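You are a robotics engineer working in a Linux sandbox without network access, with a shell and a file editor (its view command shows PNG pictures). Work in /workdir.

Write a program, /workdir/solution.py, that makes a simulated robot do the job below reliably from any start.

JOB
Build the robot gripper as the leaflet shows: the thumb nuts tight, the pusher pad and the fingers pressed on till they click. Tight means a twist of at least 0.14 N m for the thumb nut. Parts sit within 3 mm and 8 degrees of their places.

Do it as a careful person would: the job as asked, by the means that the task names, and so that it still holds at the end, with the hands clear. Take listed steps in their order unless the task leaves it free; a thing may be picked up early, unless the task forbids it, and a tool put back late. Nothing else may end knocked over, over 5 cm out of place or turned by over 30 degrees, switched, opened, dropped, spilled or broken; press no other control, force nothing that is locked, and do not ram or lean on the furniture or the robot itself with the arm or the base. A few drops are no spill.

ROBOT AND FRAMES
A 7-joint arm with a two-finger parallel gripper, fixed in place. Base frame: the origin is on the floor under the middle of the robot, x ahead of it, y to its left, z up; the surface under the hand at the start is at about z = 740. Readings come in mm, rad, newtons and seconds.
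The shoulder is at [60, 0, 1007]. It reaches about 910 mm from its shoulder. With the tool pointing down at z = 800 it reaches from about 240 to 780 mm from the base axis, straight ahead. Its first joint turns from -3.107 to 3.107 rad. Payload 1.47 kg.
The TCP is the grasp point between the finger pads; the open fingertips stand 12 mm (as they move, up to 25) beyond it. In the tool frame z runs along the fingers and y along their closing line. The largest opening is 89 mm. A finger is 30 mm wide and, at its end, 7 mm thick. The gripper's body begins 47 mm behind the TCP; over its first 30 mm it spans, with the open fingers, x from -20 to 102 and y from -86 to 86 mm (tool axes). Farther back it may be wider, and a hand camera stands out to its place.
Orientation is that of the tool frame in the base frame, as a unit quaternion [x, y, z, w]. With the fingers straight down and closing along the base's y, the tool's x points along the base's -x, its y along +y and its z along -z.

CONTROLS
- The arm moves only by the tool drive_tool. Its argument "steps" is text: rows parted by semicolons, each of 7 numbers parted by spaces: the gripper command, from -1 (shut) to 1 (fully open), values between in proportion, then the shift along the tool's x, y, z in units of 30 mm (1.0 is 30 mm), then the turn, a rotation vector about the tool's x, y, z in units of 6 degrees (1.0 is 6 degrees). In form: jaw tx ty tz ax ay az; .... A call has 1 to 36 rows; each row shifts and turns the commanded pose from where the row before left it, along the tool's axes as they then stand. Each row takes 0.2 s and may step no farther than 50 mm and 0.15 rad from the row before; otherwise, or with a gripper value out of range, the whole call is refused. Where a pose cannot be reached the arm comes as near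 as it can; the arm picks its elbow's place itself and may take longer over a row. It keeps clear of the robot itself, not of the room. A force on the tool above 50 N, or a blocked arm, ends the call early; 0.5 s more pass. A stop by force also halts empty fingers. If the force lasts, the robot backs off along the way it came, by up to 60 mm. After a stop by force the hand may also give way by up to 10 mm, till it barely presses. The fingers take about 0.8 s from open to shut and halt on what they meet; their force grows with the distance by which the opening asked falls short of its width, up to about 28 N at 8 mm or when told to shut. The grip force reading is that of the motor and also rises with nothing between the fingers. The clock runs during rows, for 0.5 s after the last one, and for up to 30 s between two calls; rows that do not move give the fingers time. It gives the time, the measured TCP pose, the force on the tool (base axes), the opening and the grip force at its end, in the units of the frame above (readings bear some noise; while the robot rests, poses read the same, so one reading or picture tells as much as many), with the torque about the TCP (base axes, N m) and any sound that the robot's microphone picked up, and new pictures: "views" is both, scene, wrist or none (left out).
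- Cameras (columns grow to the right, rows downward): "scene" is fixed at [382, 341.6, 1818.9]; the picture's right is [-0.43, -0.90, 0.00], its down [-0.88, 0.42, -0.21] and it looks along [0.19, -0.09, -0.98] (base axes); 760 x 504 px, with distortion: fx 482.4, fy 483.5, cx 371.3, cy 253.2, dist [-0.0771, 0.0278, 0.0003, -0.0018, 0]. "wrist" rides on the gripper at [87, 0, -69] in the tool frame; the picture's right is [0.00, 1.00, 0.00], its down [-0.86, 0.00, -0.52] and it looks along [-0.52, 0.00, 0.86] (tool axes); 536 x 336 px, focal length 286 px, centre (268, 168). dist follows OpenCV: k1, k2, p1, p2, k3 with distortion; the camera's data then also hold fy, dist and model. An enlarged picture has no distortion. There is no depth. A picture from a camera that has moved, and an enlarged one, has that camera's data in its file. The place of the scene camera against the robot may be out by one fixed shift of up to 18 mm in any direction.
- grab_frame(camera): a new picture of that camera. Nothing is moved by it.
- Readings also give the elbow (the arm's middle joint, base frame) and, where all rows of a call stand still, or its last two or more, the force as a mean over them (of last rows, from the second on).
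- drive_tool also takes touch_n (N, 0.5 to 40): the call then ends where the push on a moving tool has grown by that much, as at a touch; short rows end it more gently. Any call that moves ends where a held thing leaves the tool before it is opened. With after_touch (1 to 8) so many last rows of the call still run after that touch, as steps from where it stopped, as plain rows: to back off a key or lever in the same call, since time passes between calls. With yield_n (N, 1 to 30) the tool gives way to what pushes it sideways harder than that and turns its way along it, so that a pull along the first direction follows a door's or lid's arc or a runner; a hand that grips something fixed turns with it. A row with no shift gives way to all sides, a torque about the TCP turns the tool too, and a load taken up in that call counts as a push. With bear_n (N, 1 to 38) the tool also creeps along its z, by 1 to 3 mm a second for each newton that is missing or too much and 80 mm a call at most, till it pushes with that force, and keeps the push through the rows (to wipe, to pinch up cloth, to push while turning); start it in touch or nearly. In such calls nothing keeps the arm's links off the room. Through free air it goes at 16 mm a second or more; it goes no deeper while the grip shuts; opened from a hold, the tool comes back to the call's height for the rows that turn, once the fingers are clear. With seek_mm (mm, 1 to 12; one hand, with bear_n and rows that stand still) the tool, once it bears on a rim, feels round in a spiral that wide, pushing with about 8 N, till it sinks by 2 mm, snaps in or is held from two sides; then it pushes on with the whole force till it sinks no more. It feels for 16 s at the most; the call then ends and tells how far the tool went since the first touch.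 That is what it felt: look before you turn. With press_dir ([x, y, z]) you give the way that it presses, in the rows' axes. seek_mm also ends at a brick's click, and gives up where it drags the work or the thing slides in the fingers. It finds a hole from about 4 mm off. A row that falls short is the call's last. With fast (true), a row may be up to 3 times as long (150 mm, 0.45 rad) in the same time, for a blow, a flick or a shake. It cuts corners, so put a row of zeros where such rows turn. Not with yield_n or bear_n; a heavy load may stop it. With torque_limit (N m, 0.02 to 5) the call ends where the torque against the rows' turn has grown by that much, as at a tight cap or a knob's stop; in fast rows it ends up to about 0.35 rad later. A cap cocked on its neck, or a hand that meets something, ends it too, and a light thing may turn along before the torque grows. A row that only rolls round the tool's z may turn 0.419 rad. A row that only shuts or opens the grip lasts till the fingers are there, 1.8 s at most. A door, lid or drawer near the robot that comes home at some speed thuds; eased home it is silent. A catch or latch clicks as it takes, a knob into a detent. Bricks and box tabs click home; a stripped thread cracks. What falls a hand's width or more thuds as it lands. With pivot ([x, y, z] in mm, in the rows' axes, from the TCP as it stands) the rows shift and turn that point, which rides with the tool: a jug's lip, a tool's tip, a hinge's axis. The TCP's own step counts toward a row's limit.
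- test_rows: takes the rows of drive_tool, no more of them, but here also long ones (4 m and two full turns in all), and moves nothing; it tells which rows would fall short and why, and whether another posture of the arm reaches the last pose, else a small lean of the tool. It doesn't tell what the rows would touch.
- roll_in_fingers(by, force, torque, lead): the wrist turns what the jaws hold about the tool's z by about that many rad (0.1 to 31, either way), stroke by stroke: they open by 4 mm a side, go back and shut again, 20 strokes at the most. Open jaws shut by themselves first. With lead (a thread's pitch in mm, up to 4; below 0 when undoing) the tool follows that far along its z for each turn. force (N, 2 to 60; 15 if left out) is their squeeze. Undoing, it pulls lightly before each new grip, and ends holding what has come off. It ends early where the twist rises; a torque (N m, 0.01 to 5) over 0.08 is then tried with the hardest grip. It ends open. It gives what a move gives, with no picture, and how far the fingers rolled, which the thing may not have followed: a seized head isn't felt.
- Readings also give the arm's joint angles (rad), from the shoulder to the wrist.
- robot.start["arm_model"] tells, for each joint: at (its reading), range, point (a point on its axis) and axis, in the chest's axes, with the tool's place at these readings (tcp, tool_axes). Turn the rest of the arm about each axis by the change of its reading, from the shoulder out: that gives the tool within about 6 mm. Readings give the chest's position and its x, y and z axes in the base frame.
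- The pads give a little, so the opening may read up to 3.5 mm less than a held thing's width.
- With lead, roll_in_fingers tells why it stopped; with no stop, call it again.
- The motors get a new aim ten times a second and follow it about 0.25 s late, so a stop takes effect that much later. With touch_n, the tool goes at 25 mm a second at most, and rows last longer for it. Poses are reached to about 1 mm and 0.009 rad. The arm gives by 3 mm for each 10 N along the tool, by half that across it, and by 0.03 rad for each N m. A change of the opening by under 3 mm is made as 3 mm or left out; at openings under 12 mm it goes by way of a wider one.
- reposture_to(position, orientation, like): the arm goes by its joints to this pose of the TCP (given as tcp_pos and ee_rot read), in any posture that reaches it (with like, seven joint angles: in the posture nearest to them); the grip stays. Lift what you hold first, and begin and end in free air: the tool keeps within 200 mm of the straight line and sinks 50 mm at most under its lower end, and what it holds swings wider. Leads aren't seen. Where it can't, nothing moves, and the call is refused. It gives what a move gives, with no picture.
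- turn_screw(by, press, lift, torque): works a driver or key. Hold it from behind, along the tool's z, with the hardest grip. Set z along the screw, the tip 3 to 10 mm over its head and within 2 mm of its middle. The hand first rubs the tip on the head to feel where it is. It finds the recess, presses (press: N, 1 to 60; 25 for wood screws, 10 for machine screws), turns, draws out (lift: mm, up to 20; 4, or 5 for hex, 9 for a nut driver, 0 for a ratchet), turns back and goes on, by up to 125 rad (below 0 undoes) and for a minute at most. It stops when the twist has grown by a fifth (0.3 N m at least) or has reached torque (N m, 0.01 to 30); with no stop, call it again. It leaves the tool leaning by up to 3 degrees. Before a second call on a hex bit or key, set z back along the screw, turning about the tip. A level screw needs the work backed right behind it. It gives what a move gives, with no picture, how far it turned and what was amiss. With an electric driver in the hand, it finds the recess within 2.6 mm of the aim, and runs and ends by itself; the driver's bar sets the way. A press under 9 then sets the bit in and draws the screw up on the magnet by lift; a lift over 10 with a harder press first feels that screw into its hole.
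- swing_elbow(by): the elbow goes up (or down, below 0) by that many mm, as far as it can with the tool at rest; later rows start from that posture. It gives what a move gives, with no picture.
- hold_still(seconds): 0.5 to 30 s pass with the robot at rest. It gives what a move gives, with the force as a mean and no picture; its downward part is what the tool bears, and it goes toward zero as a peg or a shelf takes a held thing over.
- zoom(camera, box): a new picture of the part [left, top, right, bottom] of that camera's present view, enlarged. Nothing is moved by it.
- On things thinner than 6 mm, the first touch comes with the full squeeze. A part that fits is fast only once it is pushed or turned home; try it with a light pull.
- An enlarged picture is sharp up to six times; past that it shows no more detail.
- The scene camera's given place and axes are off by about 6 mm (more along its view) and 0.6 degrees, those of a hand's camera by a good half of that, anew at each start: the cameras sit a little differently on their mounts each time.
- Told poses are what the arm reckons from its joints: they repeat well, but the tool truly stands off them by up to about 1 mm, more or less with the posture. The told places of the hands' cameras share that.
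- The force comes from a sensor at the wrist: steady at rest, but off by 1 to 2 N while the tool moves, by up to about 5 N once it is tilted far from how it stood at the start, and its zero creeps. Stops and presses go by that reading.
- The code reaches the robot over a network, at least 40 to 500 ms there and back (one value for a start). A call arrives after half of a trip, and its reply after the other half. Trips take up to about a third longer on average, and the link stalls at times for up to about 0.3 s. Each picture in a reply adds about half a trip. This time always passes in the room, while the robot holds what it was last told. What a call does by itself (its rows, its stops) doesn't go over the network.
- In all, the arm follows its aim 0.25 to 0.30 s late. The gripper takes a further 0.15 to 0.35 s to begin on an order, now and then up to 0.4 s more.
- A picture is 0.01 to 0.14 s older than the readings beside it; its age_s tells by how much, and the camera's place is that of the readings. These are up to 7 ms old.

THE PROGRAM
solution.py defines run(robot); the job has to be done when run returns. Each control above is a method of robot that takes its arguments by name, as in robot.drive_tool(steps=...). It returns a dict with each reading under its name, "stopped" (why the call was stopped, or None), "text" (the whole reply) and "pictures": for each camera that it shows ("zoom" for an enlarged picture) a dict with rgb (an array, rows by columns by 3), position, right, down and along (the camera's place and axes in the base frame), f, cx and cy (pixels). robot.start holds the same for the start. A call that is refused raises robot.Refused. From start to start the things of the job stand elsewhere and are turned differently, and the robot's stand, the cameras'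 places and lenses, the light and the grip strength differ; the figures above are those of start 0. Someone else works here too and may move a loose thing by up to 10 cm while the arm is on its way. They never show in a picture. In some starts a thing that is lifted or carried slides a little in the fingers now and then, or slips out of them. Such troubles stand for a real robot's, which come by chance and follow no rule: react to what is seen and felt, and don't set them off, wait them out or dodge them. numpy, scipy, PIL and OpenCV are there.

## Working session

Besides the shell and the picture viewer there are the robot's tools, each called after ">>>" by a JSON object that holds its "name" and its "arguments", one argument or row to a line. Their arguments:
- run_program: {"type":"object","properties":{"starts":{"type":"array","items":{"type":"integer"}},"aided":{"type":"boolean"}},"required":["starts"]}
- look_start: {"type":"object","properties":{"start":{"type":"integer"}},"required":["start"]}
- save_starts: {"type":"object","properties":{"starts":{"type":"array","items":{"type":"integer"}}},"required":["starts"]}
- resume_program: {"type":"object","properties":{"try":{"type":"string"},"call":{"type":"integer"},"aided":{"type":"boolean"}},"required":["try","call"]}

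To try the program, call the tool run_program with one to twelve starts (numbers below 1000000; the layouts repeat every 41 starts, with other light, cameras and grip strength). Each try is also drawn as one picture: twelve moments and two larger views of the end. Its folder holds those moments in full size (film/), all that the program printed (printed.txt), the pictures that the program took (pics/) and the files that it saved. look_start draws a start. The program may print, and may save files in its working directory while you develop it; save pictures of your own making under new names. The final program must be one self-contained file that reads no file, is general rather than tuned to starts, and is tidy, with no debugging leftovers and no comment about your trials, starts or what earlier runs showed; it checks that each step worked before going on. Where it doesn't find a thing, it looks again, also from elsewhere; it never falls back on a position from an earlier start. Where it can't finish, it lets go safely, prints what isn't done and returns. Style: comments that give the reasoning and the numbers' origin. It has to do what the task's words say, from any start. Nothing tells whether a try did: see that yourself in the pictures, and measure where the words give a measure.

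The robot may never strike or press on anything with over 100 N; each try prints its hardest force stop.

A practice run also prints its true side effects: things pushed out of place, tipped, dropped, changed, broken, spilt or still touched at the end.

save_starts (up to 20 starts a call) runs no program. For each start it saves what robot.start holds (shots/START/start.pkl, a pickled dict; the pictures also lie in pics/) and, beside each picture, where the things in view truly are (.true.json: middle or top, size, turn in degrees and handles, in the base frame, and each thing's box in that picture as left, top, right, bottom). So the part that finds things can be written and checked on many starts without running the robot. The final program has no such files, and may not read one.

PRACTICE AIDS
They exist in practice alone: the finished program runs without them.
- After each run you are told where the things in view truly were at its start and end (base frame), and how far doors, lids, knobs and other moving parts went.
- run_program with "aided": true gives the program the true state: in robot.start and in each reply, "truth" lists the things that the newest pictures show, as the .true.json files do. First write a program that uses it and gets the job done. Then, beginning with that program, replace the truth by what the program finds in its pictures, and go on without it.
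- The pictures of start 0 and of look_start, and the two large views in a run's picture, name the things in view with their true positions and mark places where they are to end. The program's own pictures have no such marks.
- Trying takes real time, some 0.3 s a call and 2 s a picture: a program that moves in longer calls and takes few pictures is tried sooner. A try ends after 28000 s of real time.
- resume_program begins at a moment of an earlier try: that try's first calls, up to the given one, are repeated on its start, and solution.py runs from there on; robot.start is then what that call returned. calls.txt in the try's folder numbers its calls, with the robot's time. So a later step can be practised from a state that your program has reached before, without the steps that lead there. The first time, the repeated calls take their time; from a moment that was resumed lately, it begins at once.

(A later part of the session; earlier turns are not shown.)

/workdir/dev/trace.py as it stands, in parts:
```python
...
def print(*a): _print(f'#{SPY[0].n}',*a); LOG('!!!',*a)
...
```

```bash
cd /workdir && for r in runs/032_start* runs/029_start*; do echo $r; grep -A1 " roll_ " $r/trace.txt | grep -v '^--' | paste - - | sed -E 's/\{[^}]*\}//; s/TEXT//' | cut -c1-250 | awk '{$1=$1};1' | sed -E 's/F=\[[^]]*\]//' ; done | head -170 | cut -c1-170
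```

```text
runs/032_start10
#150 roll_ t=353 p=[507.3 9.5 845.6]  w=30.7 7
#151 roll_ t=413 p=[507.1 9.5 843.1]  w=30.7 6
#152 roll_ t=449 p=[506.6 9.3 842.8]  w=28.8 the twist at the wrist rose to the torque asked for | stopped: the twist at the wrist rose to the torque asked for
#175 roll_ t=546 p=[580.2 -16.9 845.4]  w=30.7 7
#176 roll_ t=605 p=[579.8 -17.1 844. ]  w=30.7 6
#177 roll_ t=641 p=[579.9 -16.8 842.6]  w=30.7 the twist at the wrist rose to the torque asked for | stopped: the twist at the wrist rose to the torque asked for
#200 roll_ t=738 p=[566.3 60. 846.6]  w=28.8
#201 roll_ t=798 p=[566.6 60.1 844.5]  w=28.8 6
#202 roll_ t=832 p=[566.9 60.4 844.2]  w=28.8 the twist at the wrist rose to the torque asked for | stopped: the twist at the wrist rose to the torque asked for
runs/032_start18
#231 roll_ t=558 p=[436.5 46. 845.3]  w=28.7 7
#232 roll_ t=628 p=[436.8 46.1 841.1]  w=28.7
#233 roll_ t=651 p=[436.8 46.2 840.9]  w=28.7 the twist at the wrist rose to the torque asked for | stopped: the twist at the wrist rose to the torque asked for
#256 roll_ t=754 p=[469.5 -24.3 844.4]  w=28.7 7
#257 roll_ t=827 p=[471. -22.6 846.7]  w=73.1 6
#258 roll_ t=862 p=[469.8 -23.4 845.8]  w=28.7 the twist at the wrist rose to the torque asked for | stopped: the twist at the wrist rose to the torque asked for
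#281 roll_ t=964 p=[515.1 40.8 844.9]  w=30.8 7
#282 roll_ t=1024 p=[514.9 40.3 842. ]  w=30.8 6
#283 roll_ t=1059 p=[514.5 40. 841.1]  w=29.7 the twist at the wrist rose to the torque asked for | stopped: the twist at the wrist rose to the torque asked for
runs/032_start41
#198 roll_ t=427 p=[637.6 128.1 846.3]  w=28.8
#199 roll_ t=486 p=[637.6 128.3 844.2]  w=28.8 6
#200 roll_ t=519 p=[637.1 127.9 843.6]  w=28.8 the twist at the wrist rose to the torque asked for | stopped: the twist at the wrist rose to the torque asked for
#261 roll_ t=672 p=[629.1 50.4 846. ]  w=28.8 7
#262 roll_ t=734 p=[628.4 50.4 844.8]  w=28.8 6
#263 roll_ t=767 p=[628.3 50.4 844.8]  w=28.8 the twist at the wrist rose to the torque asked for | stopped: the twist at the wrist rose to the torque asked for
#286 roll_ t=863 p=[699.8 81.9 845.1]  w=29.7 7
#287 roll_ t=923 p=[700.6 81.8 842.7]  w=28.8 6
#288 roll_ t=958 p=[700.5 82. 842.5]  w=28.8 the twist at the wrist rose to the torque asked for | stopped: the twist at the wrist rose to the torque asked for
runs/032_start44
#150 roll_ t=383 p=[455.7 91.6 845.1]  w=28.8 7
#151 roll_ t=444 p=[454.9 91.1 843.1]  w=28.8 6
#152 roll_ t=478 p=[454.9 91.1 841.5]  w=28.8 the twist at the wrist rose to the torque asked for | stopped: the twist at the wrist rose to the torque asked for
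#175 roll_ t=580 p=[475.3 15.8 845. ]  w=31.0 7
#176 roll_ t=640 p=[475.2 15.9 842.8]  w=28.8 6
#177 roll_ t=674 p=[475.2 15.9 842.1]  w=28.8 the twist at the wrist rose to the torque asked for | stopped: the twist at the wrist rose to the torque asked for
#203 roll_ t=776 p=[530.6 71.6 845.5]  w=28.8
#204 roll_ t=836 p=[530.6 71. 842.8]  w=28.8 6
#205 roll_ t=870 p=[530.7 71.1 842.6]  w=28.8 the twist at the wrist rose to the torque asked for | stopped: the twist at the wrist rose to the torque asked for
runs/032_start47
#196 roll_ t=445 p=[595.6 -7.9 846.4]  w=28.8 7
#197 roll_ t=505 p=[594.7 -9.1 843.8]  w=28.8 6
#198 roll_ t=538 p=[594.6 -8. 842.6]  w=28.8 the twist at the wrist rose to the torque asked for | stopped: the twist at the wrist rose to the torque asked for
#221 roll_ t=637 p=[672.1 -15.6 845.9]  w=29.6
#222 roll_ t=698 p=[672.1 -15.3 843.8]  w=28.8 6
#223 roll_ t=732 p=[672.2 -15.4 842.6]  w=28.8 the twist at the wrist rose to the torque asked for | stopped: the twist at the wrist rose to the torque asked for
runs/032_start48
#147 roll_ t=386 p=[506.7 -74.7 846. ]  w=28.8
#148 roll_ t=456 p=[507. -74.5 842.3]  w=28.8
#149 roll_ t=479 p=[507.1 -74.5 841.8]  w=28.8 the twist at the wrist rose to the torque asked for | stopped: the twist at the wrist rose to the torque asked for
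#172 roll_ t=578 p=[550.9 -10.8 845.4]  w=30.4
#173 roll_ t=638 p=[550.8 -10.3 843.1]  w=29.6 6
#174 roll_ t=672 p=[550.5 -10.4 843. ]  w=28.8 the twist at the wrist rose to the torque asked for | stopped: the twist at the wrist rose to the torque asked for
#197 roll_ t=772 p=[472.8 -4.2 845.1]  w=29.6 7
#198 roll_ t=833 p=[472.8 -4.1 841.5]  w=28.8 6
#199 roll_ t=867 p=[472.9 -4.2 841. ]  w=28.8 the twist at the wrist rose to the torque asked for | stopped: the twist at the wrist rose to the torque asked for
runs/032_start52
#147 roll_ t=358 p=[496. -52.7 846.2]  w=28.8 7
#148 roll_ t=418 p=[495.6 -52.9 842.6]  w=28.8 6
#149 roll_ t=452 p=[496.2 -52.5 842.3]  w=28.8 the twist at the wrist rose to the torque asked for | stopped: the twist at the wrist rose to the torque asked for
#172 roll_ t=547 p=[512.5 23.3 845.4]  w=30.7 7
#173 roll_ t=607 p=[513.2 23.2 843.2]  w=30.7 6
#174 roll_ t=641 p=[514. 24.1 842.9]  w=29.5 the twist at the wrist rose to the torque asked for | stopped: the twist at the wrist rose to the torque asked for
#197 roll_ t=774 p=[452. 3.3 851.7]  w=88.8 8
#198 roll_ t=777 p=[450.2 3.9 853.3]  w=0.0 the jaws are shut, and hold nothing stopped: the jaws are shut, and hold nothing
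#235 roll_ t=905 p=[447.9 -2.3 844.6]  w=29.5 7
#236 roll_ t=926 p=[447.8 -2.1 844.6]  w=28.8 the twist at the wrist rose to the torque asked for | stopped: the twist at the wrist rose to the torque asked for
#246 roll_ t=947 p=[448.1 -2.1 847.6]  w=28.8 the twist at the wrist rose to the torque asked for | stopped: the twist at the wrist rose to the torque asked for
runs/032_start57
#153 roll_ t=375 p=[551.5 -4. 844.8]  w=28.8
#154 roll_ t=436 p=[551. -3.8 842. ]  w=28.8 6
#155 roll_ t=469 p=[550.5 -3.7 841.7]  w=28.8 the twist at the wrist rose to the torque asked for | stopped: the twist at the wrist rose to the torque asked for
#178 roll_ t=565 p=[623.1 -35.3 846.3]  w=28.8
#179 roll_ t=626 p=[622.5 -35. 844.6]  w=28.8 6
#180 roll_ t=671 p=[623.3 -35.3 843.6]  w=28.8 the twist at the wrist rose to the torque asked for | stopped: the twist at the wrist rose to the torque asked for
#203 roll_ t=773 p=[614.4 42.2 845.5]  w=30.8 7
#204 roll_ t=834 p=[613.8 42.2 844.3]  w=29.6 6
#205 roll_ t=859 p=[613.5 42.3 843.5]  w=28.8 the twist at the wrist rose to the torque asked for | stopped: the twist at the wrist rose to the torque asked for
runs/029_start10
runs/029_start16
#165 roll_ t=362 p=[614. 41.2 847.2]  w=29.9 7
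#166 roll_ t=432 p=[613.6 41.3 845.1]  w=28.8
#167 roll_ t=452 p=[614.1 41. 845. ]  w=28.8 the twist at the wrist rose to the torque asked for | stopped: the twist at the wrist rose to the torque asked for
#190 roll_ t=544 p=[551.5 -5.6 845.6]  w=28.8
#191 roll_ t=604 p=[552. -5.2 844.8]  w=28.8 6
#192 roll_ t=638 p=[551.5 -5.6 844.2]  w=28.8 the twist at the wrist rose to the torque asked for | stopped: the twist at the wrist rose to the torque asked for
#215 roll_ t=732 p=[622.9 -36.3 847.8]  w=28.8 7
#216 roll_ t=793 p=[623.1 -36.5 846.8]  w=28.8 6
#217 roll_ t=826 p=[623.1 -36.7 846.7]  w=28.8 the twist at the wrist rose to the torque asked for | stopped: the twist at the wrist rose to the torque asked for
runs/029_start17
#147 roll_ t=376 p=[491.6 107.5 846.3]  w=29.6 7
#148 roll_ t=437 p=[491.7 107.6 844.1]  w=28.7 6
#149 roll_ t=472 p=[491.6 108. 843.2]  w=28.7 the twist at the wrist rose to the torque asked for | stopped: the twist at the wrist rose to the torque asked for
#172 roll_ t=569 p=[465. 33.9 845.1]  w=30.7 7
#173 roll_ t=629 p=[464.6 34.5 842.5]  w=30.7 6
#174 roll_ t=665 p=[464.6 34.2 842.2]  w=30.7 the twist at the wrist rose to the torque asked for | stopped: the twist at the wrist rose to the torque asked for
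#197 roll_ t=761 p=[541.3 48.4 846.2]  w=30.7
#198 roll_ t=821 p=[541.3 47.8 842.5]  w=30.7 6
#199 roll_ t=856 p=[542.5 47.9 842.5]  w=30.7 the twist at the wrist rose to the torque asked for | stopped: the twist at the wrist rose to the torque asked for
runs/029_start18
#277 roll_ t=695 p=[436.4 46.3 845.9]  w=28.7 7
#278 roll_ t=755 p=[436.5 46. 842.4]  w=28.7 6
#279 roll_ t=789 p=[437.1 46.7 841.2]  w=28.7 the twist at the wrist rose to the torque asked for | stopped: the twist at the wrist rose to the torque asked for
#302 roll_ t=892 p=[470. -24.3 845.8]  w=28.7 7
#303 roll_ t=952 p=[470. -24.5 842.9]  w=28.7 6
#304 roll_ t=986 p=[470.5 -24.4 842.4]  w=28.7 the twist at the wrist rose to the torque asked for | stopped: the twist at the wrist rose to the torque asked for
#327 roll_ t=1088 p=[514.2 39.4 843.9]  w=30.8 7
#328 roll_ t=1148 p=[514.4 39.3 841.1]  w=30.8 6
#329 roll_ t=1183 p=[514.6 39.4 840.6]  w=28.7 the twist at the wrist rose to the torque asked for | stopped: the twist at the wrist rose to the torque asked for
runs/029_start19
#171 roll_ t=442 p=[471.1 116.3 846.1]  w=30.8 7
#172 roll_ t=512 p=[471.3 116.5 842.8]  w=28.8
#173 roll_ t=534 p=[471.5 116. 842.5]  w=28.8 the twist at the wrist rose to the torque asked for | stopped: the twist at the wrist rose to the torque asked for
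#196 roll_ t=638 p=[508.6 48.4 844.9]  w=30.0 7
#197 roll_ t=698 p=[507.9 48. 843.3]  w=28.8 6
#198 roll_ t=732 p=[508. 47.7 843. ]  w=28.8 the twist at the wrist rose to the torque asked for | stopped: the twist at the wrist rose to the torque asked for
#221 roll_ t=834 p=[548.9 114. 846.9]  w=30.8
#222 roll_ t=894 p=[549.7 114.2 845. ]  w=30.0 6
#223 roll_ t=926 p=[549.1 113.9 844.4]  w=28.8 the twist at the wrist rose to the torque asked for | stopped: the twist at the wrist rose to the torque asked for
runs/029_start41
#154 roll_ t=365 p=[700.2 81.9 846.4]  w=30.8 7
#155 roll_ t=425 p=[699.8 81.6 845.3]  w=28.8 6
#156 roll_ t=458 p=[700.3 81.6 845.2]  w=28.8 the twist at the wrist rose to the torque asked for | stopped: the twist at the wrist rose to the torque asked for
#179 roll_ t=555 p=[637.5 127.8 846.5]  w=30.4
#180 roll_ t=616 p=[636.9 127.8 845.1]  w=29.7 6
#181 roll_ t=641 p=[637.8 128.7 845.3]  w=28.8 the twist at the wrist rose to the torque asked for | stopped: the twist at the wrist rose to the torque asked for
#243 roll_ t=802 p=[629.3 50.1 845.1]  w=29.7
#244 roll_ t=861 p=[629.7 50. 843.3]  w=28.8 6
#245 roll_ t=894 p=[629.1 50. 842.8]  w=28.8 the twist at the wrist rose to the torque asked for | stopped: the twist at the wrist rose to the torque asked for
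runs/029_start43
#147 roll_ t=351 p=[634. 151.2 844.7]  w=28.8
#148 roll_ t=412 p=[634.1 150.8 841.9]  w=28.8 6
#149 roll_ t=444 p=[634.1 151.1 841.2]  w=28.8 the twist at the wrist rose to the torque asked for | stopped: the twist at the wrist rose to the torque asked for
#172 roll_ t=542 p=[591.4 216.4 844.4]  w=29.4 7
#173 roll_ t=603 p=[592.6 216.4 842.1]  w=28.8 6
#174 roll_ t=636 p=[591.7 216.5 841.8]  w=28.8 the twist at the wrist rose to the torque asked for | stopped: the twist at the wrist rose to the torque asked for
#197 roll_ t=733 p=[555.5 147. 844.8]  w=29.4 7
#198 roll_ t=794 p=[555.5 147. 842.3]  w=28.8 6
#199 roll_ t=827 p=[556.1 147.1 841.4]  w=28.8 the twist at the wrist rose to the torque asked for | stopped: the twist at the wrist rose to the torque asked for
runs/029_start45
#191 roll_ t=458 p=[599.6 21.8 846.5]  w=30.8 7
#192 roll_ t=519 p=[599.8 21.7 845.3]  w=28.7 6
#193 roll_ t=554 p=[599.3 21.7 844.7]  w=28.7 the twist at the wrist rose to the torque asked for | stopped: the twist at the wrist rose to the torque asked for
#216 roll_ t=654 p=[533.7 63.1 845.7]  w=30.8
#217 roll_ t=714 p=[533.9 63.3 843.1]  w=29.9 6
#218 roll_ t=746 p=[533.7 63.1 843.2]  w=28.7 the twist at the wrist rose to the torque asked for | stopped: the twist at the wrist rose to the torque asked for
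#241 roll_ t=846 p=[530.8 -14.3 846.8]  w=30.4
#242 roll_ t=907 p=[530.9 -14.6 843.7]  w=28.7 6
#243 roll_ t=941 p=[530.7 -14.5 843.4]  w=28.7 the twist at the wrist rose to the torque asked for | stopped: the twist at the wrist rose to the torque asked for
runs/029_start46
#158 roll_ t=371 p=[ 546.4 -107.9 845.1]  w=30.7
#159 roll_ t=431 p=[ 546.1 -108. 841.7]  w=29.4 6
#160 roll_ t=472 p=[ 545.9 -108. 841. ]  w=28.8 the twist at the wrist rose to the torque asked for | stopped: the twist at the wrist rose to the torque asked for
#183 roll_ t=565 p=[615.3 -71.9 846.3]  w=28.8 7
#184 roll_ t=626 p=[615.6 -72.7 842.7]  w=28.8 6
#185 roll_ t=658 p=[614.9 -72.1 842.2]  w=28.8 the twist at the wrist rose to the torque asked for | stopped: the twist at the wrist rose to the torque asked for
#208 roll_ t=756 p=[549. -30.3 844.8]  w=29.4
#209 roll_ t=826 p=[549. -30.3 841.9]  w=28.8
#210 roll_ t=849 p=[549.3 -29.9 841.8]  w=28.8 the twist at the wrist rose to the torque asked for | stopped: the twist at the wrist rose to the torque asked for
runs/029_start8
#174 roll_ t=395 p=[571.8 49.3 846.2]  w=28.9 7
#175 roll_ t=455 p=[571.9 49.3 842.7]  w=28.9 6
#176 roll_ t=487 p=[571.9 49.2 842.1]  w=28.9 the twist at the wrist rose to the torque asked for | stopped: the twist at the wrist rose to the torque asked for
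#199 roll_ t=581 p=[646.6 72.6 846.4]  w=29.6
#200 roll_ t=641 p=[646.1 72.5 843.1]  w=28.9 6
#201 roll_ t=673 p=[646.1 72.3 842.5]  w=28.9 the twist at the wrist rose to the torque asked for | stopped: the twist at the wrist rose to the torque asked for
#262 roll_ t=828 p=[588.3 125. 846.7]  w=28.9 7
#263 roll_ t=887 p=[588. 125.2 843.6]  w=28.9 6
#264 roll_ t=912 p=[588.5 125.3 843.1]  w=28.9 the twist at the wrist rose to the torque asked for | stopped: the twist at the wrist rose to the torque asked for
```

```bash
cd /workdir && grep -n "roll_" -A1 runs/032_start52/trace.txt | sed -n 1,6p | cut -c1-400; grep -n "#257 " -B2 -A2 runs/032_start18/trace.txt | cut -c1-300; ls runs | head -30; grep -l "strokes" -r runs/*/printed.txt runs/*/trace.txt 2>/dev/null | head -20
```

```text
161:  #147 roll_  {'by': 31, 'force': 15, 'torque': 0.2, 'lead': 1.0} t=358 p=[496.  -52.7 846.2] F=[ 0.3 -0.1  0.1] w=28.8  
162-     TEXT 7
163:  #148 roll_  {'by': 31, 'force': 15, 'torque': 0.2, 'lead': 1.0} t=418 p=[495.6 -52.9 842.6] F=[0.5 0.  0.1] w=28.8  
164-     TEXT 6
165:  #149 roll_  {'by': 31, 'force': 15, 'torque': 0.2, 'lead': 1.0} t=452 p=[496.2 -52.5 842.3] F=[0.4 0.2 0.1] w=28.8 the twist at the wrist rose to the torque asked for 
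166-     TEXT  | stopped: the twist at the wrist rose to the torque asked for
269-  #256 roll_  {'by': 31, 'force': 15, 'torque': 0.2, 'lead': 1.0} t=754 p=[469.5 -24.3 844.4] F=[-0.4  0.1  0.4] w=28.7  
270-     TEXT 7
271:  #257 roll_  {'by': 31, 'force': 15, 'torque': 0.2, 'lead': 1.0} t=827 p=[471.  -22.6 846.7] F=[-1.9 -1.4  0.3] w=73.1  
272-     TEXT 6
273-  #258 roll_  {'by': 31, 'force': 15, 'torque': 0.2, 'lead': 1.0} t=862 p=[469.8 -23.4 845.8] F=[-0.8  0.   0.1] w=28.7 the twist at the wrist rose to the torque asked for 
002_start0
003_start0
004_start0
005_start0
006_start0
007_start0
008_start11
008_start18
009_start1
010_start0
010_start15
010_start16
010_start2
010_start3
010_start5
011_start0
012_start0
013_start0
014_start0
015_start1
015_start2
015_start3
015_start4
016_start2
017_start1
017_start10
017_start3
017_start5
017_start6
017_start7
runs/013_start0/printed.txt
runs/033_start52/printed.txt
runs/013_start0/trace.txt
runs/015_start1/trace.txt
runs/015_start3/trace.txt
runs/015_start4/trace.txt
```

```bash
cd /workdir && grep -h "strokes" runs/013_start0/printed.txt runs/013_start0/trace.txt runs/015_start1/trace.txt runs/015_start3/trace.txt | cut -c1-420 | head -30; grep -h " roll_ " runs/*/trace.txt | sed -E 's/.* w=([0-9.]+).*/\1/' | sort -n | awk '{c[int($1)]++} END {for (k in c) print k, c[k]}' | sort -n
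```

```text
strokes: 7
strokes: 6
strokes: 3
     TEXT clock: 383.0 | tcp_pos: [628.6, 50.6, 845.0] | ee_rot: [0.059, 0.998, 0.002, 0.005] | ft_force: [-0.1, 0.2, 0.1] | mean force: [-0.04, 0.03, 0.05] | ft_torque: [-0.03, -0.01, 0.02] | gripper_width: 29.4 | finger_force: 0.0 | joint angles: [0.675, 0.571, -0.689, 1.775, 0.442, 0.944, 3.063] | elbow: [230.9, 93.9, 1231.9] | chest position: [0.2, 0.1, 1007.1] | chest axes: [[1.0, 0.0, 0.0], [0.0, 1.0, 0.0], [0.
     TEXT clock: 443.2 | tcp_pos: [628.8, 51.3, 842.9] | ee_rot: [0.062, 0.998, 0.0, 0.002] | ft_force: [-0.2, 0.1, 0.3] | mean force: [-0.46, -0.56, 0.22] | ft_torque: [0.0, -0.02, 0.02] | gripper_width: 28.8 | finger_force: 0.2 | joint angles: [0.691, 0.588, -0.709, 1.765, 0.456, 0.956, 3.061] | elbow: [233.1, 98.1, 1229.1] | chest position: [0.2, 0.1, 1007.1] | chest axes: [[1.0, 0.0, 0.0], [0.0, 1.0, 0.0], [0.0, 
     TEXT clock: 467.7 | tcp_pos: [628.3, 50.6, 842.3] | ee_rot: [-0.514, 0.858, -0.003, 0.0] | ft_force: [-0.1, -0.1, 0.1] | mean force: [-0.01, -0.15, 0.14] | ft_torque: [0.02, -0.01, 0.01] | gripper_width: 28.8 | finger_force: 0.0 | joint angles: [0.48, 0.513, -0.45, 1.777, 0.267, 0.911, 1.977] | elbow: [234.9, 65.1, 1239.0] | chest position: [0.2, 0.1, 1007.1] | chest axes: [[1.0, 0.0, 0.0], [0.0, 1.0, 0.0], [0.0
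     TEXT 0]] | fingers rolled: 18.5 | strokes: 7
     TEXT 0]] | fingers rolled: 16.232 | strokes: 6
     TEXT 0]] | fingers rolled: 2.566 | strokes: 4 | stopped: the twist at the wrist rose to the torque asked for
     TEXT 0]] | fingers rolled: 19.024 | strokes: 7
     TEXT 0]] | fingers rolled: 15.708 | strokes: 6
     TEXT 0]] | fingers rolled: 2.566 | strokes: 3 | stopped: the twist at the wrist rose to the torque asked for
     TEXT 0]] | fingers rolled: 18.326 | strokes: 7
     TEXT 0]] | fingers rolled: 15.708 | strokes: 6
     TEXT 0]] | fingers rolled: 4.259 | strokes: 4 | stopped: the twist at the wrist rose to the torque asked for
     TEXT 0]] | fingers rolled: 18.5 | strokes: 7
     TEXT 0]] | fingers rolled: 15.708 | strokes: 6
     TEXT 0]] | fingers rolled: 3.578 | strokes: 4 | stopped: the twist at the wrist rose to the torque asked for
     TEXT 0]] | fingers rolled: 18.326 | strokes: 7
     TEXT 0]] | fingers rolled: 15.708 | strokes: 6
     TEXT 0]] | fingers rolled: 4.259 | strokes: 4 | stopped: the twist at the wrist rose to the torque asked for
0 1
28 115
29 24
30 36
31 1
73 1
88 1
```

```bash
cd /workdir && cat > solution.py <<'EOF'
import numpy as np
def run(robot):
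    s=robot.start
    print(s['tcp_pos'],s['joint angles'],s['clock'])
    for k in range(10):
        o=robot.roll_in_fingers(by=2.5,force=15,torque=0.2,lead=1.0)
        print(o['clock'],o['tcp_pos'],o['ee_rot'],o['ft_force'],o['gripper_width'],o['joint angles'],o['text'].split('chest axes')[-1].split('\n')[1:])
EOF
```

```text
(no output)
```

>>> {"name": "resume_program", "arguments": {
  "try": "032_start52",
  "call": 196
}}

```text
start 52: the program ran to its end; ended at 854 s after 10 calls; force stops 0; side effects: none; picture: runs/034_start52/film.png
truly, at the start (base frame, mm): gripper body middle [483.0, -10.0, 780.0], turned 137.0 degrees; red spring middle [628.0, 236.0, 777.0], turned -81.0 degrees; piston middle [549.0, 224.0, 796.0], turned -81.0 degrees; base jaw middle [419.0, 387.0, 779.0], turned -81.0 degrees; grip sleeve middle [505.0, -241.0, 770.0], turned -75.0 degrees; base jaw middle [431.0, 303.0, 779.0], turned -81.0 degrees; grip sleeve middle [527.0, -323.0, 770.0], turned -75.0 degrees; base jaw middle [444.0, 219.0, 779.0], turned -81.0 degrees; grip sleeve middle [549.0, -406.0, 770.0], turned -75.0 degrees; gripper cover middle [558.0, 367.0, 770.0], turned -81.0 degrees; gripper finger middle [428.0, -262.0, 778.0], turned -75.0 degrees; thumb nut middle [583.0, -221.0, 767.0], turned -75.0 degrees; gripper finger middle [450.0, -344.0, 778.0], turned -75.0 degrees; thumb nut middle [604.0, -303.0, 767.0], turned -75.0 degrees; gripper finger middle [471.0, -426.0, 778.0], turned -75.0 degrees; thumb nut middle [626.0, -385.0, 767.0], turned -75.0 degrees
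truly, at the end (base frame, mm): gripper body middle [483.0, -9.0, 780.0], turned 137.0 degrees; piston middle [483.0, -9.0, 802.0], turned -178.0 degrees; base jaw middle [518.0, -17.0, 807.0], turned -13.0 degrees; grip sleeve middle [505.0, -241.0, 770.0], turned -75.0 degrees; base jaw middle [459.0, -36.0, 807.0], turned -133.0 degrees; grip sleeve middle [527.0, -323.0, 770.0], turned -75.0 degrees; base jaw middle [472.0, 25.0, 807.0], turned 107.0 degrees; grip sleeve middle [549.0, -406.0, 770.0], turned -75.0 degrees; gripper cover middle [483.0, -9.0, 814.0], turned -103.0 degrees; gripper finger middle [428.0, -262.0, 778.0], turned -75.0 degrees; thumb nut middle [496.0, -52.0, 819.0], turned -152.0 degrees; gripper finger middle [450.0, -344.0, 778.0], turned -75.0 degrees; thumb nut middle [513.0, 24.0, 819.0], turned -23.0 degrees; gripper finger middle [471.0, -426.0, 778.0], turned -75.0 degrees; thumb nut middle [439.0, 1.0, 821.0], turned -38.0 degrees; pusher pad middle [495.0, 267.0, 768.0], turned -81.0 degrees
[437.9, -0.4, 848.2] [0.035, -0.112, -0.037, 2.545, -0.009, 0.707, 0.007] 674.5
682.8 [439.2, 0.9, 847.6] [-0.315, 0.949, 0.0, -0.002] [0.4, 0.1, 0.7] 29.5 [-0.122, -0.105, 0.126, 2.534, 0.019, 0.714, 2.489] ['fingers rolled: 2.496', 'strokes: 2']
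706.0 [438.7, 0.7, 847.2] [-0.602, 0.799, -0.001, -0.002] [0.4, 0.1, 0.7] 29.5 [-0.091, -0.106, 0.094, 2.539, 0.009, 0.709, 1.847] ['fingers rolled: 2.496', 'strokes: 3']
721.9 [438.9, 0.5, 847.0] [-0.435, 0.9, 0.001, -0.002] [0.5, 0.1, 0.5] 30.0 [-0.119, -0.103, 0.12, 2.536, 0.019, 0.712, 2.229] ['fingers rolled: 2.496', 'strokes: 2']
737.2 [438.9, 0.6, 847.1] [-0.256, 0.967, 0.001, -0.002] [0.5, 0.3, 0.7] 30.7 [-0.143, -0.103, 0.145, 2.536, 0.024, 0.714, 2.608] ['fingers rolled: 2.496', 'strokes: 2']
760.4 [438.7, 0.5, 846.9] [-0.551, 0.835, 0.002, -0.001] [0.3, 0.3, 0.6] 28.8 [-0.106, -0.103, 0.108, 2.538, 0.017, 0.712, 1.962] ['fingers rolled: 2.496', 'strokes: 3']
775.7 [438.7, 0.6, 846.3] [-0.379, 0.925, 0.002, -0.001] [0.3, 0.2, 0.6] 28.8 [-0.129, -0.103, 0.131, 2.539, 0.024, 0.707, 2.344] ['fingers rolled: 2.496', 'strokes: 2']
798.9 [438.4, 0.1, 845.5] [-0.654, 0.756, 0.0, 0.0] [0.2, 0.3, 0.5] 29.5 [-0.096, -0.103, 0.096, 2.541, 0.017, 0.703, 1.703] ['fingers rolled: 2.496', 'strokes: 3']
815.1 [438.9, 0.9, 845.0] [-0.497, 0.868, -0.002, 0.001] [0.2, 0.2, 0.6] 30.0 [-0.119, -0.103, 0.122, 2.545, 0.016, 0.696, 2.093] ['fingers rolled: 2.496', 'strokes: 2']
830.4 [438.9, 0.9, 845.0] [-0.323, 0.946, -0.001, -0.001] [0.2, 0.1, 0.7] 30.7 [-0.143, -0.099, 0.148, 2.539, 0.017, 0.703, 2.475] ['fingers rolled: 2.496', 'strokes: 2']
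853.9 [438.9, 1.3, 844.8] [-0.607, 0.795, -0.002, -0.002] [0.4, 0.2, 0.7] 28.8 [-0.105, -0.099, 0.112, 2.541, 0.009, 0.7, 1.838] ['fingers rolled: 2.496', 'strokes: 3']
```

```bash
cd /workdir && cat > solution.py <<'EOF'
import numpy as np
def run(robot):
    s=robot.start
    for by in (18.2,):
        o=robot.roll_in_fingers(by=by,force=15,torque=0.2,lead=1.0)
        print(o['clock'],o['tcp_pos'],o['ee_rot'],o['ft_force'],o['gripper_width'],o['joint angles'],o['text'].split('chest axes')[-1].split('\n')[1:])
    robot.grab_frame(camera='wrist')
EOF
```

```text
(no output)
```

>>> {"name": "resume_program", "arguments": {
  "try": "032_start52",
  "call": 196
}}

```text
start 52: the program ran to its end; ended at 773 s after 2 calls; force stops 0; side effects: none; picture: runs/035_start52/film.png
truly, at the start (base frame, mm): gripper body middle [483.0, -10.0, 780.0], turned 137.0 degrees; red spring middle [628.0, 236.0, 777.0], turned -81.0 degrees; piston middle [549.0, 224.0, 796.0], turned -81.0 degrees; base jaw middle [419.0, 387.0, 779.0], turned -81.0 degrees; grip sleeve middle [505.0, -241.0, 770.0], turned -75.0 degrees; base jaw middle [431.0, 303.0, 779.0], turned -81.0 degrees; grip sleeve middle [527.0, -323.0, 770.0], turned -75.0 degrees; base jaw middle [444.0, 219.0, 779.0], turned -81.0 degrees; grip sleeve middle [549.0, -406.0, 770.0], turned -75.0 degrees; gripper cover middle [558.0, 367.0, 770.0], turned -81.0 degrees; gripper finger middle [428.0, -262.0, 778.0], turned -75.0 degrees; thumb nut middle [583.0, -221.0, 767.0], turned -75.0 degrees; gripper finger middle [450.0, -344.0, 778.0], turned -75.0 degrees; thumb nut middle [604.0, -303.0, 767.0], turned -75.0 degrees; gripper finger middle [471.0, -426.0, 778.0],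 turned -75.0 degrees; thumb nut middle [626.0, -385.0, 767.0], turned -75.0 degrees
truly, at the end (base frame, mm): gripper body middle [496.0, -2.0, 780.0], turned 141.0 degrees; piston middle [496.0, -1.0, 802.0], turned -173.0 degrees; base jaw middle [531.0, -7.0, 807.0], turned -8.0 degrees; grip sleeve middle [505.0, -241.0, 770.0], turned -75.0 degrees; base jaw middle [474.0, -29.0, 807.0], turned -129.0 degrees; grip sleeve middle [527.0, -323.0, 770.0], turned -75.0 degrees; base jaw middle [483.0, 31.0, 807.0], turned 112.0 degrees; grip sleeve middle [549.0, -406.0, 770.0], turned -75.0 degrees; gripper cover middle [496.0, -2.0, 814.0], turned -99.0 degrees; gripper finger middle [428.0, -262.0, 778.0], turned -75.0 degrees; thumb nut middle [512.0, -44.0, 819.0], turned -148.0 degrees; gripper finger middle [450.0, -344.0, 778.0], turned -75.0 degrees; thumb nut middle [524.0, 33.0, 819.0], turned -18.0 degrees; gripper finger middle [471.0, -426.0, 778.0], turned -75.0 degrees; thumb nut middle [452.0, 5.0, 822.0], turned 38.0 degrees; pusher pad middle [495.0, 267.0, 768.0], turned -81.0 degrees
772.6 [449.2, 12.3, 847.9] [0.799, -0.602, -0.005, -0.001] [0.4, 0.2, 0.6] 88.8 [-0.019, -0.07, 0.047, 2.496, 0.016, 0.723, 1.309] ['fingers rolled: 16.336', 'strokes: 8']
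```

```bash
cd /workdir && cat > solution.py <<'EOF'
import numpy as np
def run(robot):
    s=robot.start
    for by in (8.2,5,5,5,5):
        o=robot.roll_in_fingers(by=by,force=15,torque=0.2,lead=1.0)
        print(o['clock'],o['tcp_pos'],o['ee_rot'],o['ft_force'],o['gripper_width'],o['joint angles'],o['text'].split('chest axes')[-1].split('\n')[1:])
        if o['gripper_width']>40: break
    robot.grab_frame(camera='wrist')
EOF
```

```text
(no output)
```

>>> {"name": "resume_program", "arguments": {
  "try": "032_start52",
  "call": 196
}}

```text
start 52: the program ran to its end; ended at 806 s after 6 calls; force stops 0; side effects: none; picture: runs/036_start52/film.png
truly, at the start (base frame, mm): gripper body middle [483.0, -10.0, 780.0], turned 137.0 degrees; red spring middle [628.0, 236.0, 777.0], turned -81.0 degrees; piston middle [549.0, 224.0, 796.0], turned -81.0 degrees; base jaw middle [419.0, 387.0, 779.0], turned -81.0 degrees; grip sleeve middle [505.0, -241.0, 770.0], turned -75.0 degrees; base jaw middle [431.0, 303.0, 779.0], turned -81.0 degrees; grip sleeve middle [527.0, -323.0, 770.0], turned -75.0 degrees; base jaw middle [444.0, 219.0, 779.0], turned -81.0 degrees; grip sleeve middle [549.0, -406.0, 770.0], turned -75.0 degrees; gripper cover middle [558.0, 367.0, 770.0], turned -81.0 degrees; gripper finger middle [428.0, -262.0, 778.0], turned -75.0 degrees; thumb nut middle [583.0, -221.0, 767.0], turned -75.0 degrees; gripper finger middle [450.0, -344.0, 778.0], turned -75.0 degrees; thumb nut middle [604.0, -303.0, 767.0], turned -75.0 degrees; gripper finger middle [471.0, -426.0, 778.0], turned -75.0 degrees; thumb nut middle [626.0, -385.0, 767.0], turned -75.0 degrees
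truly, at the end (base frame, mm): gripper body middle [483.0, -10.0, 780.0], turned 137.0 degrees; piston middle [483.0, -10.0, 802.0], turned -178.0 degrees; base jaw middle [518.0, -18.0, 807.0], turned -12.0 degrees; grip sleeve middle [505.0, -241.0, 770.0], turned -75.0 degrees; base jaw middle [459.0, -36.0, 807.0], turned -133.0 degrees; grip sleeve middle [527.0, -323.0, 770.0], turned -75.0 degrees; base jaw middle [472.0, 24.0, 807.0], turned 108.0 degrees; grip sleeve middle [549.0, -406.0, 770.0], turned -75.0 degrees; gripper cover middle [483.0, -10.0, 814.0], turned -103.0 degrees; gripper finger middle [428.0, -262.0, 778.0], turned -75.0 degrees; thumb nut middle [496.0, -53.0, 819.0], turned -152.0 degrees; gripper finger middle [450.0, -344.0, 778.0], turned -75.0 degrees; thumb nut middle [513.0, 23.0, 819.0], turned -22.0 degrees; gripper finger middle [471.0, -426.0, 778.0], turned -75.0 degrees; thumb nut middle [439.0, 0.0, 820.0], turned 119.0 degrees; pusher pad middle [495.0, 267.0, 768.0], turned -81.0 degrees
703.9 [438.8, 0.7, 847.2] [-0.571, 0.821, 0.0, -0.001] [0.5, 0.0, 0.6] 29.5 [-0.101, -0.105, 0.105, 2.538, 0.016, 0.71, 1.915] ['fingers rolled: 8.203', 'strokes: 4']
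731.3 [438.3, 0.7, 846.6] [0.951, -0.309, -0.002, 0.003] [0.3, 0.2, 0.8] 30.7 [-0.031, -0.103, 0.035, 2.536, 0.0, 0.712, 0.632] ['fingers rolled: 4.992', 'strokes: 3']
750.5 [439.1, 0.2, 846.5] [-0.324, 0.946, 0.002, -0.005] [0.3, 0.2, 0.7] 30.5 [-0.14, -0.098, 0.141, 2.529, 0.023, 0.719, 2.466] ['fingers rolled: 4.992', 'strokes: 3']
778.1 [439.0, 0.2, 845.6] [0.831, -0.557, -0.004, 0.004] [0.3, 0.1, 0.7] 28.8 [-0.066, -0.096, 0.068, 2.531, 0.005, 0.716, 1.18] ['fingers rolled: 4.992', 'strokes: 3']
806.0 [438.6, 0.4, 844.4] [0.998, 0.059, -0.004, 0.005] [0.3, 0.4, 0.6] 28.8 [0.002, -0.094, 0.005, 2.536, -0.016, 0.709, -0.101] ['fingers rolled: 4.992', 'strokes: 4']
```

```bash
cd /workdir && sed -i 's/for by in (8.2,5,5,5,5)/for by in (13.4,)/' solution.py
```

```text
(no output)
```

>>> {"name": "resume_program", "arguments": {
  "try": "032_start52",
  "call": 196
}}

```text
start 52: the program ran to its end; ended at 730 s after 2 calls; force stops 0; side effects: none; picture: runs/037_start52/film.png
truly, at the start (base frame, mm): gripper body middle [483.0, -10.0, 780.0], turned 137.0 degrees; red spring middle [628.0, 236.0, 777.0], turned -81.0 degrees; piston middle [549.0, 224.0, 796.0], turned -81.0 degrees; base jaw middle [419.0, 387.0, 779.0], turned -81.0 degrees; grip sleeve middle [505.0, -241.0, 770.0], turned -75.0 degrees; base jaw middle [431.0, 303.0, 779.0], turned -81.0 degrees; grip sleeve middle [527.0, -323.0, 770.0], turned -75.0 degrees; base jaw middle [444.0, 219.0, 779.0], turned -81.0 degrees; grip sleeve middle [549.0, -406.0, 770.0], turned -75.0 degrees; gripper cover middle [558.0, 367.0, 770.0], turned -81.0 degrees; gripper finger middle [428.0, -262.0, 778.0], turned -75.0 degrees; thumb nut middle [583.0, -221.0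, 767.0], turned -75.0 degrees; gripper finger middle [450.0, -344.0, 778.0], turned -75.0 degrees; thumb nut middle [604.0, -303.0, 767.0], turned -75.0 degrees; gripper finger middle [471.0, -426.0, 778.0], turned -75.0 degrees; thumb nut middle [626.0, -385.0, 767.0], turned -75.0 degrees
truly, at the end (base frame, mm): gripper body middle [484.0, -7.0, 780.0], turned 137.0 degrees; piston middle [484.0, -7.0, 802.0], turned 179.0 degrees; base jaw middle [519.0, -15.0, 807.0], turned -13.0 degrees; grip sleeve middle [505.0, -241.0, 770.0], turned -75.0 degrees; base jaw middle [460.0, -33.0, 807.0], turned -133.0 degrees; grip sleeve middle [527.0, -323.0, 770.0], turned -75.0 degrees; base jaw middle [474.0, 27.0, 807.0], turned 107.0 degrees; grip sleeve middle [549.0, -406.0, 770.0], turned -75.0 degrees; gripper cover middle [484.0, -7.0, 814.0], turned -103.0 degrees; gripper finger middle [428.0, -262.0, 778.0], turned -75.0 degrees; thumb nut middle [497.0, -50.0, 819.0], turned -152.0 degrees; gripper finger middle [450.0, -344.0, 778.0], turned -75.0 degrees; thumb nut middle [515.0, 26.0, 819.0], turned -23.0 degrees; gripper finger middle [471.0, -426.0, 778.0], turned -75.0 degrees; thumb nut middle [440.0, 3.0, 823.0], turned -103.0 degrees; pusher pad middle [495.0, 267.0, 768.0], turned -81.0 degrees
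729.6 [440.3, 2.1, 850.3] [0.914, -0.406, -0.001, -0.004] [0.3, 0.1, 0.5] 50.4 [-0.033, -0.11, 0.035, 2.532, 0.017, 0.716, 0.824] ['fingers rolled: 13.404', 'strokes: 6']
```

```bash
cd /workdir && cat > solution.py <<'EOF'
import numpy as np
def run(robot):
    def show(tag,o): print(tag,o['clock'],o['tcp_pos'],o['ft_force'],o['ft_torque'],o['gripper_width'],o['joint angles'][6],(o['stopped'] or '')[:50])
    j=lambda w:2*w/89-1
    o=robot.drive_tool(steps=f"{j(25)} 0 0 0 0 0 0;{j(25)} 0 0 0.1 0 0 0;{j(25)} 0 0 0.06 0 0 0;{j(25)} 0 0 0 0 0 0"); show('down',o)
    sg=1
    for w in (25,28.8,32,35,38):
        o=robot.drive_tool(steps=f"{j(w)} 0 0 0 0 0 0")
        o=robot.drive_tool(steps=";".join([f"{j(w)} 0 0 0 0 0 {sg*1.0}"]*28),torque_limit=0.03); show(w,o)
        if o['stopped']: break
        sg=-sg
EOF
```

```text
(no output)
```

>>> {"name": "resume_program", "arguments": {
  "try": "032_start52",
  "call": 196
}}

```text
start 52: the program ran to its end; ended at 703 s after 9 calls; force stops 0; side effects: none; picture: runs/038_start52/film.png
truly, at the start (base frame, mm): gripper body middle [483.0, -10.0, 780.0], turned 137.0 degrees; red spring middle [628.0, 236.0, 777.0], turned -81.0 degrees; piston middle [549.0, 224.0, 796.0], turned -81.0 degrees; base jaw middle [419.0, 387.0, 779.0], turned -81.0 degrees; grip sleeve middle [505.0, -241.0, 770.0], turned -75.0 degrees; base jaw middle [431.0, 303.0, 779.0], turned -81.0 degrees; grip sleeve middle [527.0, -323.0, 770.0], turned -75.0 degrees; base jaw middle [444.0, 219.0, 779.0], turned -81.0 degrees; grip sleeve middle [549.0, -406.0, 770.0], turned -75.0 degrees; gripper cover middle [558.0, 367.0, 770.0], turned -81.0 degrees; gripper finger middle [428.0, -262.0, 778.0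], turned -75.0 degrees; thumb nut middle [583.0, -221.0, 767.0], turned -75.0 degrees; gripper finger middle [450.0, -344.0, 778.0], turned -75.0 degrees; thumb nut middle [604.0, -303.0, 767.0], turned -75.0 degrees; gripper finger middle [471.0, -426.0, 778.0], turned -75.0 degrees; thumb nut middle [626.0, -385.0, 767.0], turned -75.0 degrees
truly, at the end (base frame, mm): gripper body middle [483.0, -10.0, 780.0], turned 137.0 degrees; piston middle [483.0, -10.0, 802.0], turned -178.0 degrees; base jaw middle [518.0, -18.0, 807.0], turned -12.0 degrees; grip sleeve middle [505.0, -241.0, 770.0], turned -75.0 degrees; base jaw middle [459.0, -36.0, 807.0], turned -133.0 degrees; grip sleeve middle [527.0, -323.0, 770.0], turned -75.0 degrees; base jaw middle [472.0, 25.0, 807.0], turned 108.0 degrees; grip sleeve middle [549.0, -406.0, 770.0], turned -75.0 degrees; gripper cover middle [483.0, -9.0, 814.0], turned -103.0 degrees; gripper finger middle [428.0, -262.0, 778.0], turned -75.0 degrees; thumb nut middle [496.0, -53.0, 819.0], turned -152.0 degrees; gripper finger middle [450.0, -344.0, 778.0], turned -75.0 degrees; thumb nut middle [513.0, 23.0, 819.0], turned -22.0 degrees; gripper finger middle [471.0, -426.0, 778.0], turned -75.0 degrees; thumb nut middle [439.0, 0.0, 825.0], turned -52.0 degrees; pusher pad middle [495.0, 267.0, 768.0], turned -81.0 degrees
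down 676.0 [437.7, -0.1, 843.0] [0.4, 0.2, 0.7] [-0.03, 0.07, 0.01] 24.7 0.007 
25 683.1 [437.7, -0.4, 843.1] [0.5, 0.2, 0.4] [-0.04, 0.09, 0.01] 24.7 2.909 
28.8 690.8 [437.5, -0.3, 843.1] [0.4, 0.2, 0.6] [-0.03, 0.08, 0.0] 28.8 0.0 
32 698.9 [437.7, -0.1, 843.1] [0.4, 0.2, 0.6] [-0.04, 0.07, 0.0] 31.9 2.913 
35 702.4 [436.8, -0.9, 842.6] [0.3, 0.3, 0.6] [-0.04, 0.07, 0.0] 34.8 2.306 stopped in row 8: the torque grew by the amount as
```

```bash
cd /workdir && cat > solution.py <<'EOF'
import numpy as np
def run(robot):
    def show(tag,o): print(tag,o['clock'],o['tcp_pos'],o['ft_force'],o['ft_torque'],o['gripper_width'],o['finger_force'],o['joint angles'][6],(o['stopped'] or '')[:150],[l for l in o['text'].split('\n') if 'heard' in l])
    j=lambda w:2*w/89-1
    J=j(24.5)
    o=robot.drive_tool(steps=";".join([f"{J} 0 0 0 0 0 0"]+[f"{J} 0 0 0 0 0 -3.9"]*6)); show('back',o)
    for k in range(10):
        o=robot.drive_tool(steps=";".join([f"-1 0 0 0 0 0 0"]+[f"-1 0 0 {8.4/360/30} 0 0 1.4"]*33),torque_limit=0.1); show('fwd',o)
        if o['stopped']: break
        o=robot.drive_tool(steps=";".join([f"{J} 0 0 0 0 0 0"]+[f"{J} 0 0 0 0 0 {-33*1.4/12}"]*12)); show('back',o)
    o=robot.hold_still(seconds=1); show('still',o)
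    for k in range(6):
        if abs(o['ft_torque'][2])>0.3: break
        o=robot.drive_tool(steps="-1 0 0 0 0 0 0.5;-1 0 0 0 0 0 0"); show('3deg',o)
    o=robot.drive_tool(steps=f"{J} 0 0 0 0 0 0"); show('open',o)
EOF
```

```text
(no output)
```

>>> {"name": "resume_program", "arguments": {
  "try": "032_start52",
  "call": 196
}}

```text
start 52: the program ran to its end; ended at 780 s after 24 calls; force stops 0; side effects: none; picture: runs/039_start52/film.png
truly, at the start (base frame, mm): gripper body middle [483.0, -10.0, 780.0], turned 137.0 degrees; red spring middle [628.0, 236.0, 777.0], turned -81.0 degrees; piston middle [549.0, 224.0, 796.0], turned -81.0 degrees; base jaw middle [419.0, 387.0, 779.0], turned -81.0 degrees; grip sleeve middle [505.0, -241.0, 770.0], turned -75.0 degrees; base jaw middle [431.0, 303.0, 779.0], turned -81.0 degrees; grip sleeve middle [527.0, -323.0, 770.0], turned -75.0 degrees; base jaw middle [444.0, 219.0, 779.0], turned -81.0 degrees; grip sleeve middle [549.0, -406.0, 770.0], turned -75.0 degrees; gripper cover middle [558.0, 367.0, 770.0], turned -81.0 degrees; gripper finger middle [428.0, -262.0, 778.0], turned -75.0 degrees; thumb nut middle [583.0, -221.0, 767.0], turned -75.0 degrees; gripper finger middle [450.0, -344.0, 778.0], turned -75.0 degrees; thumb nut middle [604.0, -303.0, 767.0], turned -75.0 degrees; gripper finger middle [471.0, -426.0, 778.0], turned -75.0 degrees; thumb nut middle [626.0, -385.0, 767.0], turned -75.0 degrees
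truly, at the end (base frame, mm): gripper body middle [482.0, -10.0, 780.0], turned 138.0 degrees; piston middle [482.0, -10.0, 802.0], turned -178.0 degrees; base jaw middle [517.0, -18.0, 807.0], turned -12.0 degrees; grip sleeve middle [505.0, -241.0, 770.0], turned -75.0 degrees; base jaw middle [458.0, -36.0, 807.0], turned -132.0 degrees; grip sleeve middle [527.0, -323.0, 770.0], turned -75.0 degrees; base jaw middle [472.0, 24.0, 807.0], turned 108.0 degrees; grip sleeve middle [549.0, -406.0, 770.0], turned -75.0 degrees; gripper cover middle [482.0, -10.0, 814.0], turned -102.0 degrees; gripper finger middle [428.0, -262.0, 778.0], turned -75.0 degrees; thumb nut middle [496.0, -53.0, 819.0], turned -151.0 degrees; gripper finger middle [450.0, -344.0, 778.0], turned -75.0 degrees; thumb nut middle [513.0, 23.0, 819.0], turned -22.0 degrees; gripper finger middle [471.0, -426.0, 778.0], turned -75.0 degrees; thumb nut middle [438.0, 0.0, 819.0], turned -77.0 degrees; pusher pad middle [495.0, 267.0, 768.0], turned -81.0 degrees
back 677.0 [438.0, -0.1, 848.2] [0.6, -0.1, 0.5] [0.02, 0.09, 0.0] 24.7 0.1 -2.431  []
fwd 684.9 [439.0, 0.7, 847.5] [4.8, 4.0, 0.4] [0.11, -0.02, 0.02] 18.5 28.0 2.37  []
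back 689.0 [437.9, -0.9, 848.6] [0.4, 0.0, 0.7] [0.01, 0.08, 0.0] 24.7 0.1 -2.436  []
fwd 696.8 [438.4, -0.1, 847.5] [2.4, 3.4, 0.7] [0.03, 0.03, 0.01] 18.5 28.3 2.367  []
back 700.5 [437.8, -0.5, 848.3] [0.6, 0.4, 0.6] [-0.06, 0.09, 0.01] 24.7 0.1 -2.44  []
fwd 708.6 [438.4, -0.1, 847.9] [2.7, 3.2, 0.8] [0.06, 0.02, 0.0] 18.5 28.3 2.36  []
back 712.3 [437.9, -0.1, 848.1] [0.5, 0.1, 0.7] [-0.02, 0.08, 0.0] 24.7 0.2 -2.438  []
fwd 721.3 [438.0, -0.4, 847.6] [0.9, 0.4, 0.6] [-0.04, 0.06, -0.01] 18.5 28.0 2.365  []
back 725.8 [437.8, -0.9, 848.3] [0.6, 0.0, 0.6] [-0.01, 0.08, 0.0] 24.7 0.1 -2.429  []
fwd 733.7 [438.4, -0.0, 847.9] [0.8, 1.0, 1.0] [0.0, 0.04, 0.01] 18.5 28.0 2.367  []
back 737.2 [437.9, 0.2, 848.2] [0.4, 0.1, 0.6] [-0.01, 0.07, -0.01] 24.7 0.0 -2.435  []
fwd 745.9 [438.3, -0.5, 847.9] [0.6, 0.2, 0.6] [-0.04, 0.07, 0.0] 18.5 28.2 2.361  []
back 749.6 [438.0, -0.7, 847.9] [0.3, 0.2, 0.6] [-0.02, 0.05, 0.0] 24.7 0.1 -2.436  []
fwd 758.2 [438.4, -0.3, 847.4] [1.8, 0.1, -2.1] [-0.02, 0.01, -0.01] 18.5 28.1 2.368  []
back 762.7 [437.9, -0.2, 848.2] [0.5, 0.1, 0.6] [-0.02, 0.07, -0.01] 24.7 0.0 -2.431  []
fwd 770.6 [438.2, -0.4, 847.7] [0.1, 0.8, 0.6] [-0.07, -0.05, -0.06] 18.5 27.6 2.231 stopped in row 34: the torque grew by the amount asked; the commanded pose is now the measured one []
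still 772.3 [438.2, -0.4, 847.7] [0.6, 0.3, 0.7] [-0.02, 0.03, 0.01] 18.5 27.8 2.227  []
3deg 773.3 [438.2, -0.4, 847.7] [0.4, 0.2, 0.6] [-0.03, 0.06, 0.05] 18.5 28.3 2.276  []
3deg 774.4 [438.2, -0.4, 847.7] [0.2, 0.0, 0.8] [0.01, 0.07, 0.06] 18.5 28.1 2.33  []
3deg 775.5 [438.2, -0.3, 847.7] [0.6, 0.5, 0.6] [-0.09, 0.07, 0.05] 18.5 27.8 2.382  []
3deg 776.5 [438.2, -0.3, 847.6] [0.4, 0.0, 0.9] [-0.05, 0.07, 0.1] 18.5 27.5 2.435  []
3deg 777.6 [438.2, -0.3, 847.6] [0.4, 0.3, 0.9] [-0.05, 0.02, 0.13] 18.7 28.2 2.485  []
3deg 778.7 [438.3, -0.3, 847.6] [0.6, 0.2, 0.7] [-0.04, 0.09, 0.14] 18.7 27.8 2.536  []
open 780.3 [438.3, -0.3, 847.6] [0.4, 0.2, 0.6] [-0.04, 0.07, -0.01] 24.7 0.1 2.546  []
```

```bash
cd /workdir && cat > solution.py <<'EOF'
import numpy as np
def run(robot):
    def show(tag,o): print(tag,o['clock'],o['tcp_pos'],o['ft_force'],o['ft_torque'][2],o['gripper_width'],o['finger_force'],o['joint angles'][6],(o['stopped'] or '')[:50],[l for l in o['text'].split('\n') if 'heard' in l or 'rolled' in l])
    j=lambda w:2*w/89-1
    J=j(25.3)
    o=robot.drive_tool(steps=";".join([f"{J} 0 0 0.1 0 0 0"]+[f"{J} 0 0 0 0 0 -3.5"]*6)); show('back',o)
    for k in range(12):
        o=robot.drive_tool(steps=";".join([f"-1 0 0 0 0 0 0"]+[f"-1 0 0 0 0 0 1.25"]*34),torque_limit=0.2)
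        if k>6: show('fwd',o)
        if o['stopped']: break
        o=robot.drive_tool(steps=";".join([f"{J} 0 0 0 0 0 0"]+[f"{J} 0 0 0 0 0 {-34*1.25/12}"]*12))
    for k in range(12):
        if abs(o['ft_torque'][2])>0.3: break
        o=robot.drive_tool(steps="-1 0 0 0 0 0 0.5"); show('3deg',o)
    o=robot.hold_still(seconds=2); show('still',o)
    o=robot.drive_tool(steps=f"{J} 0 0 0 0 0 0"); show('open',o)
    o=robot.roll_in_fingers(by=1,force=15,torque=0.2,lead=1.0); show('roll',o)
EOF
```

```text
(no output)
```

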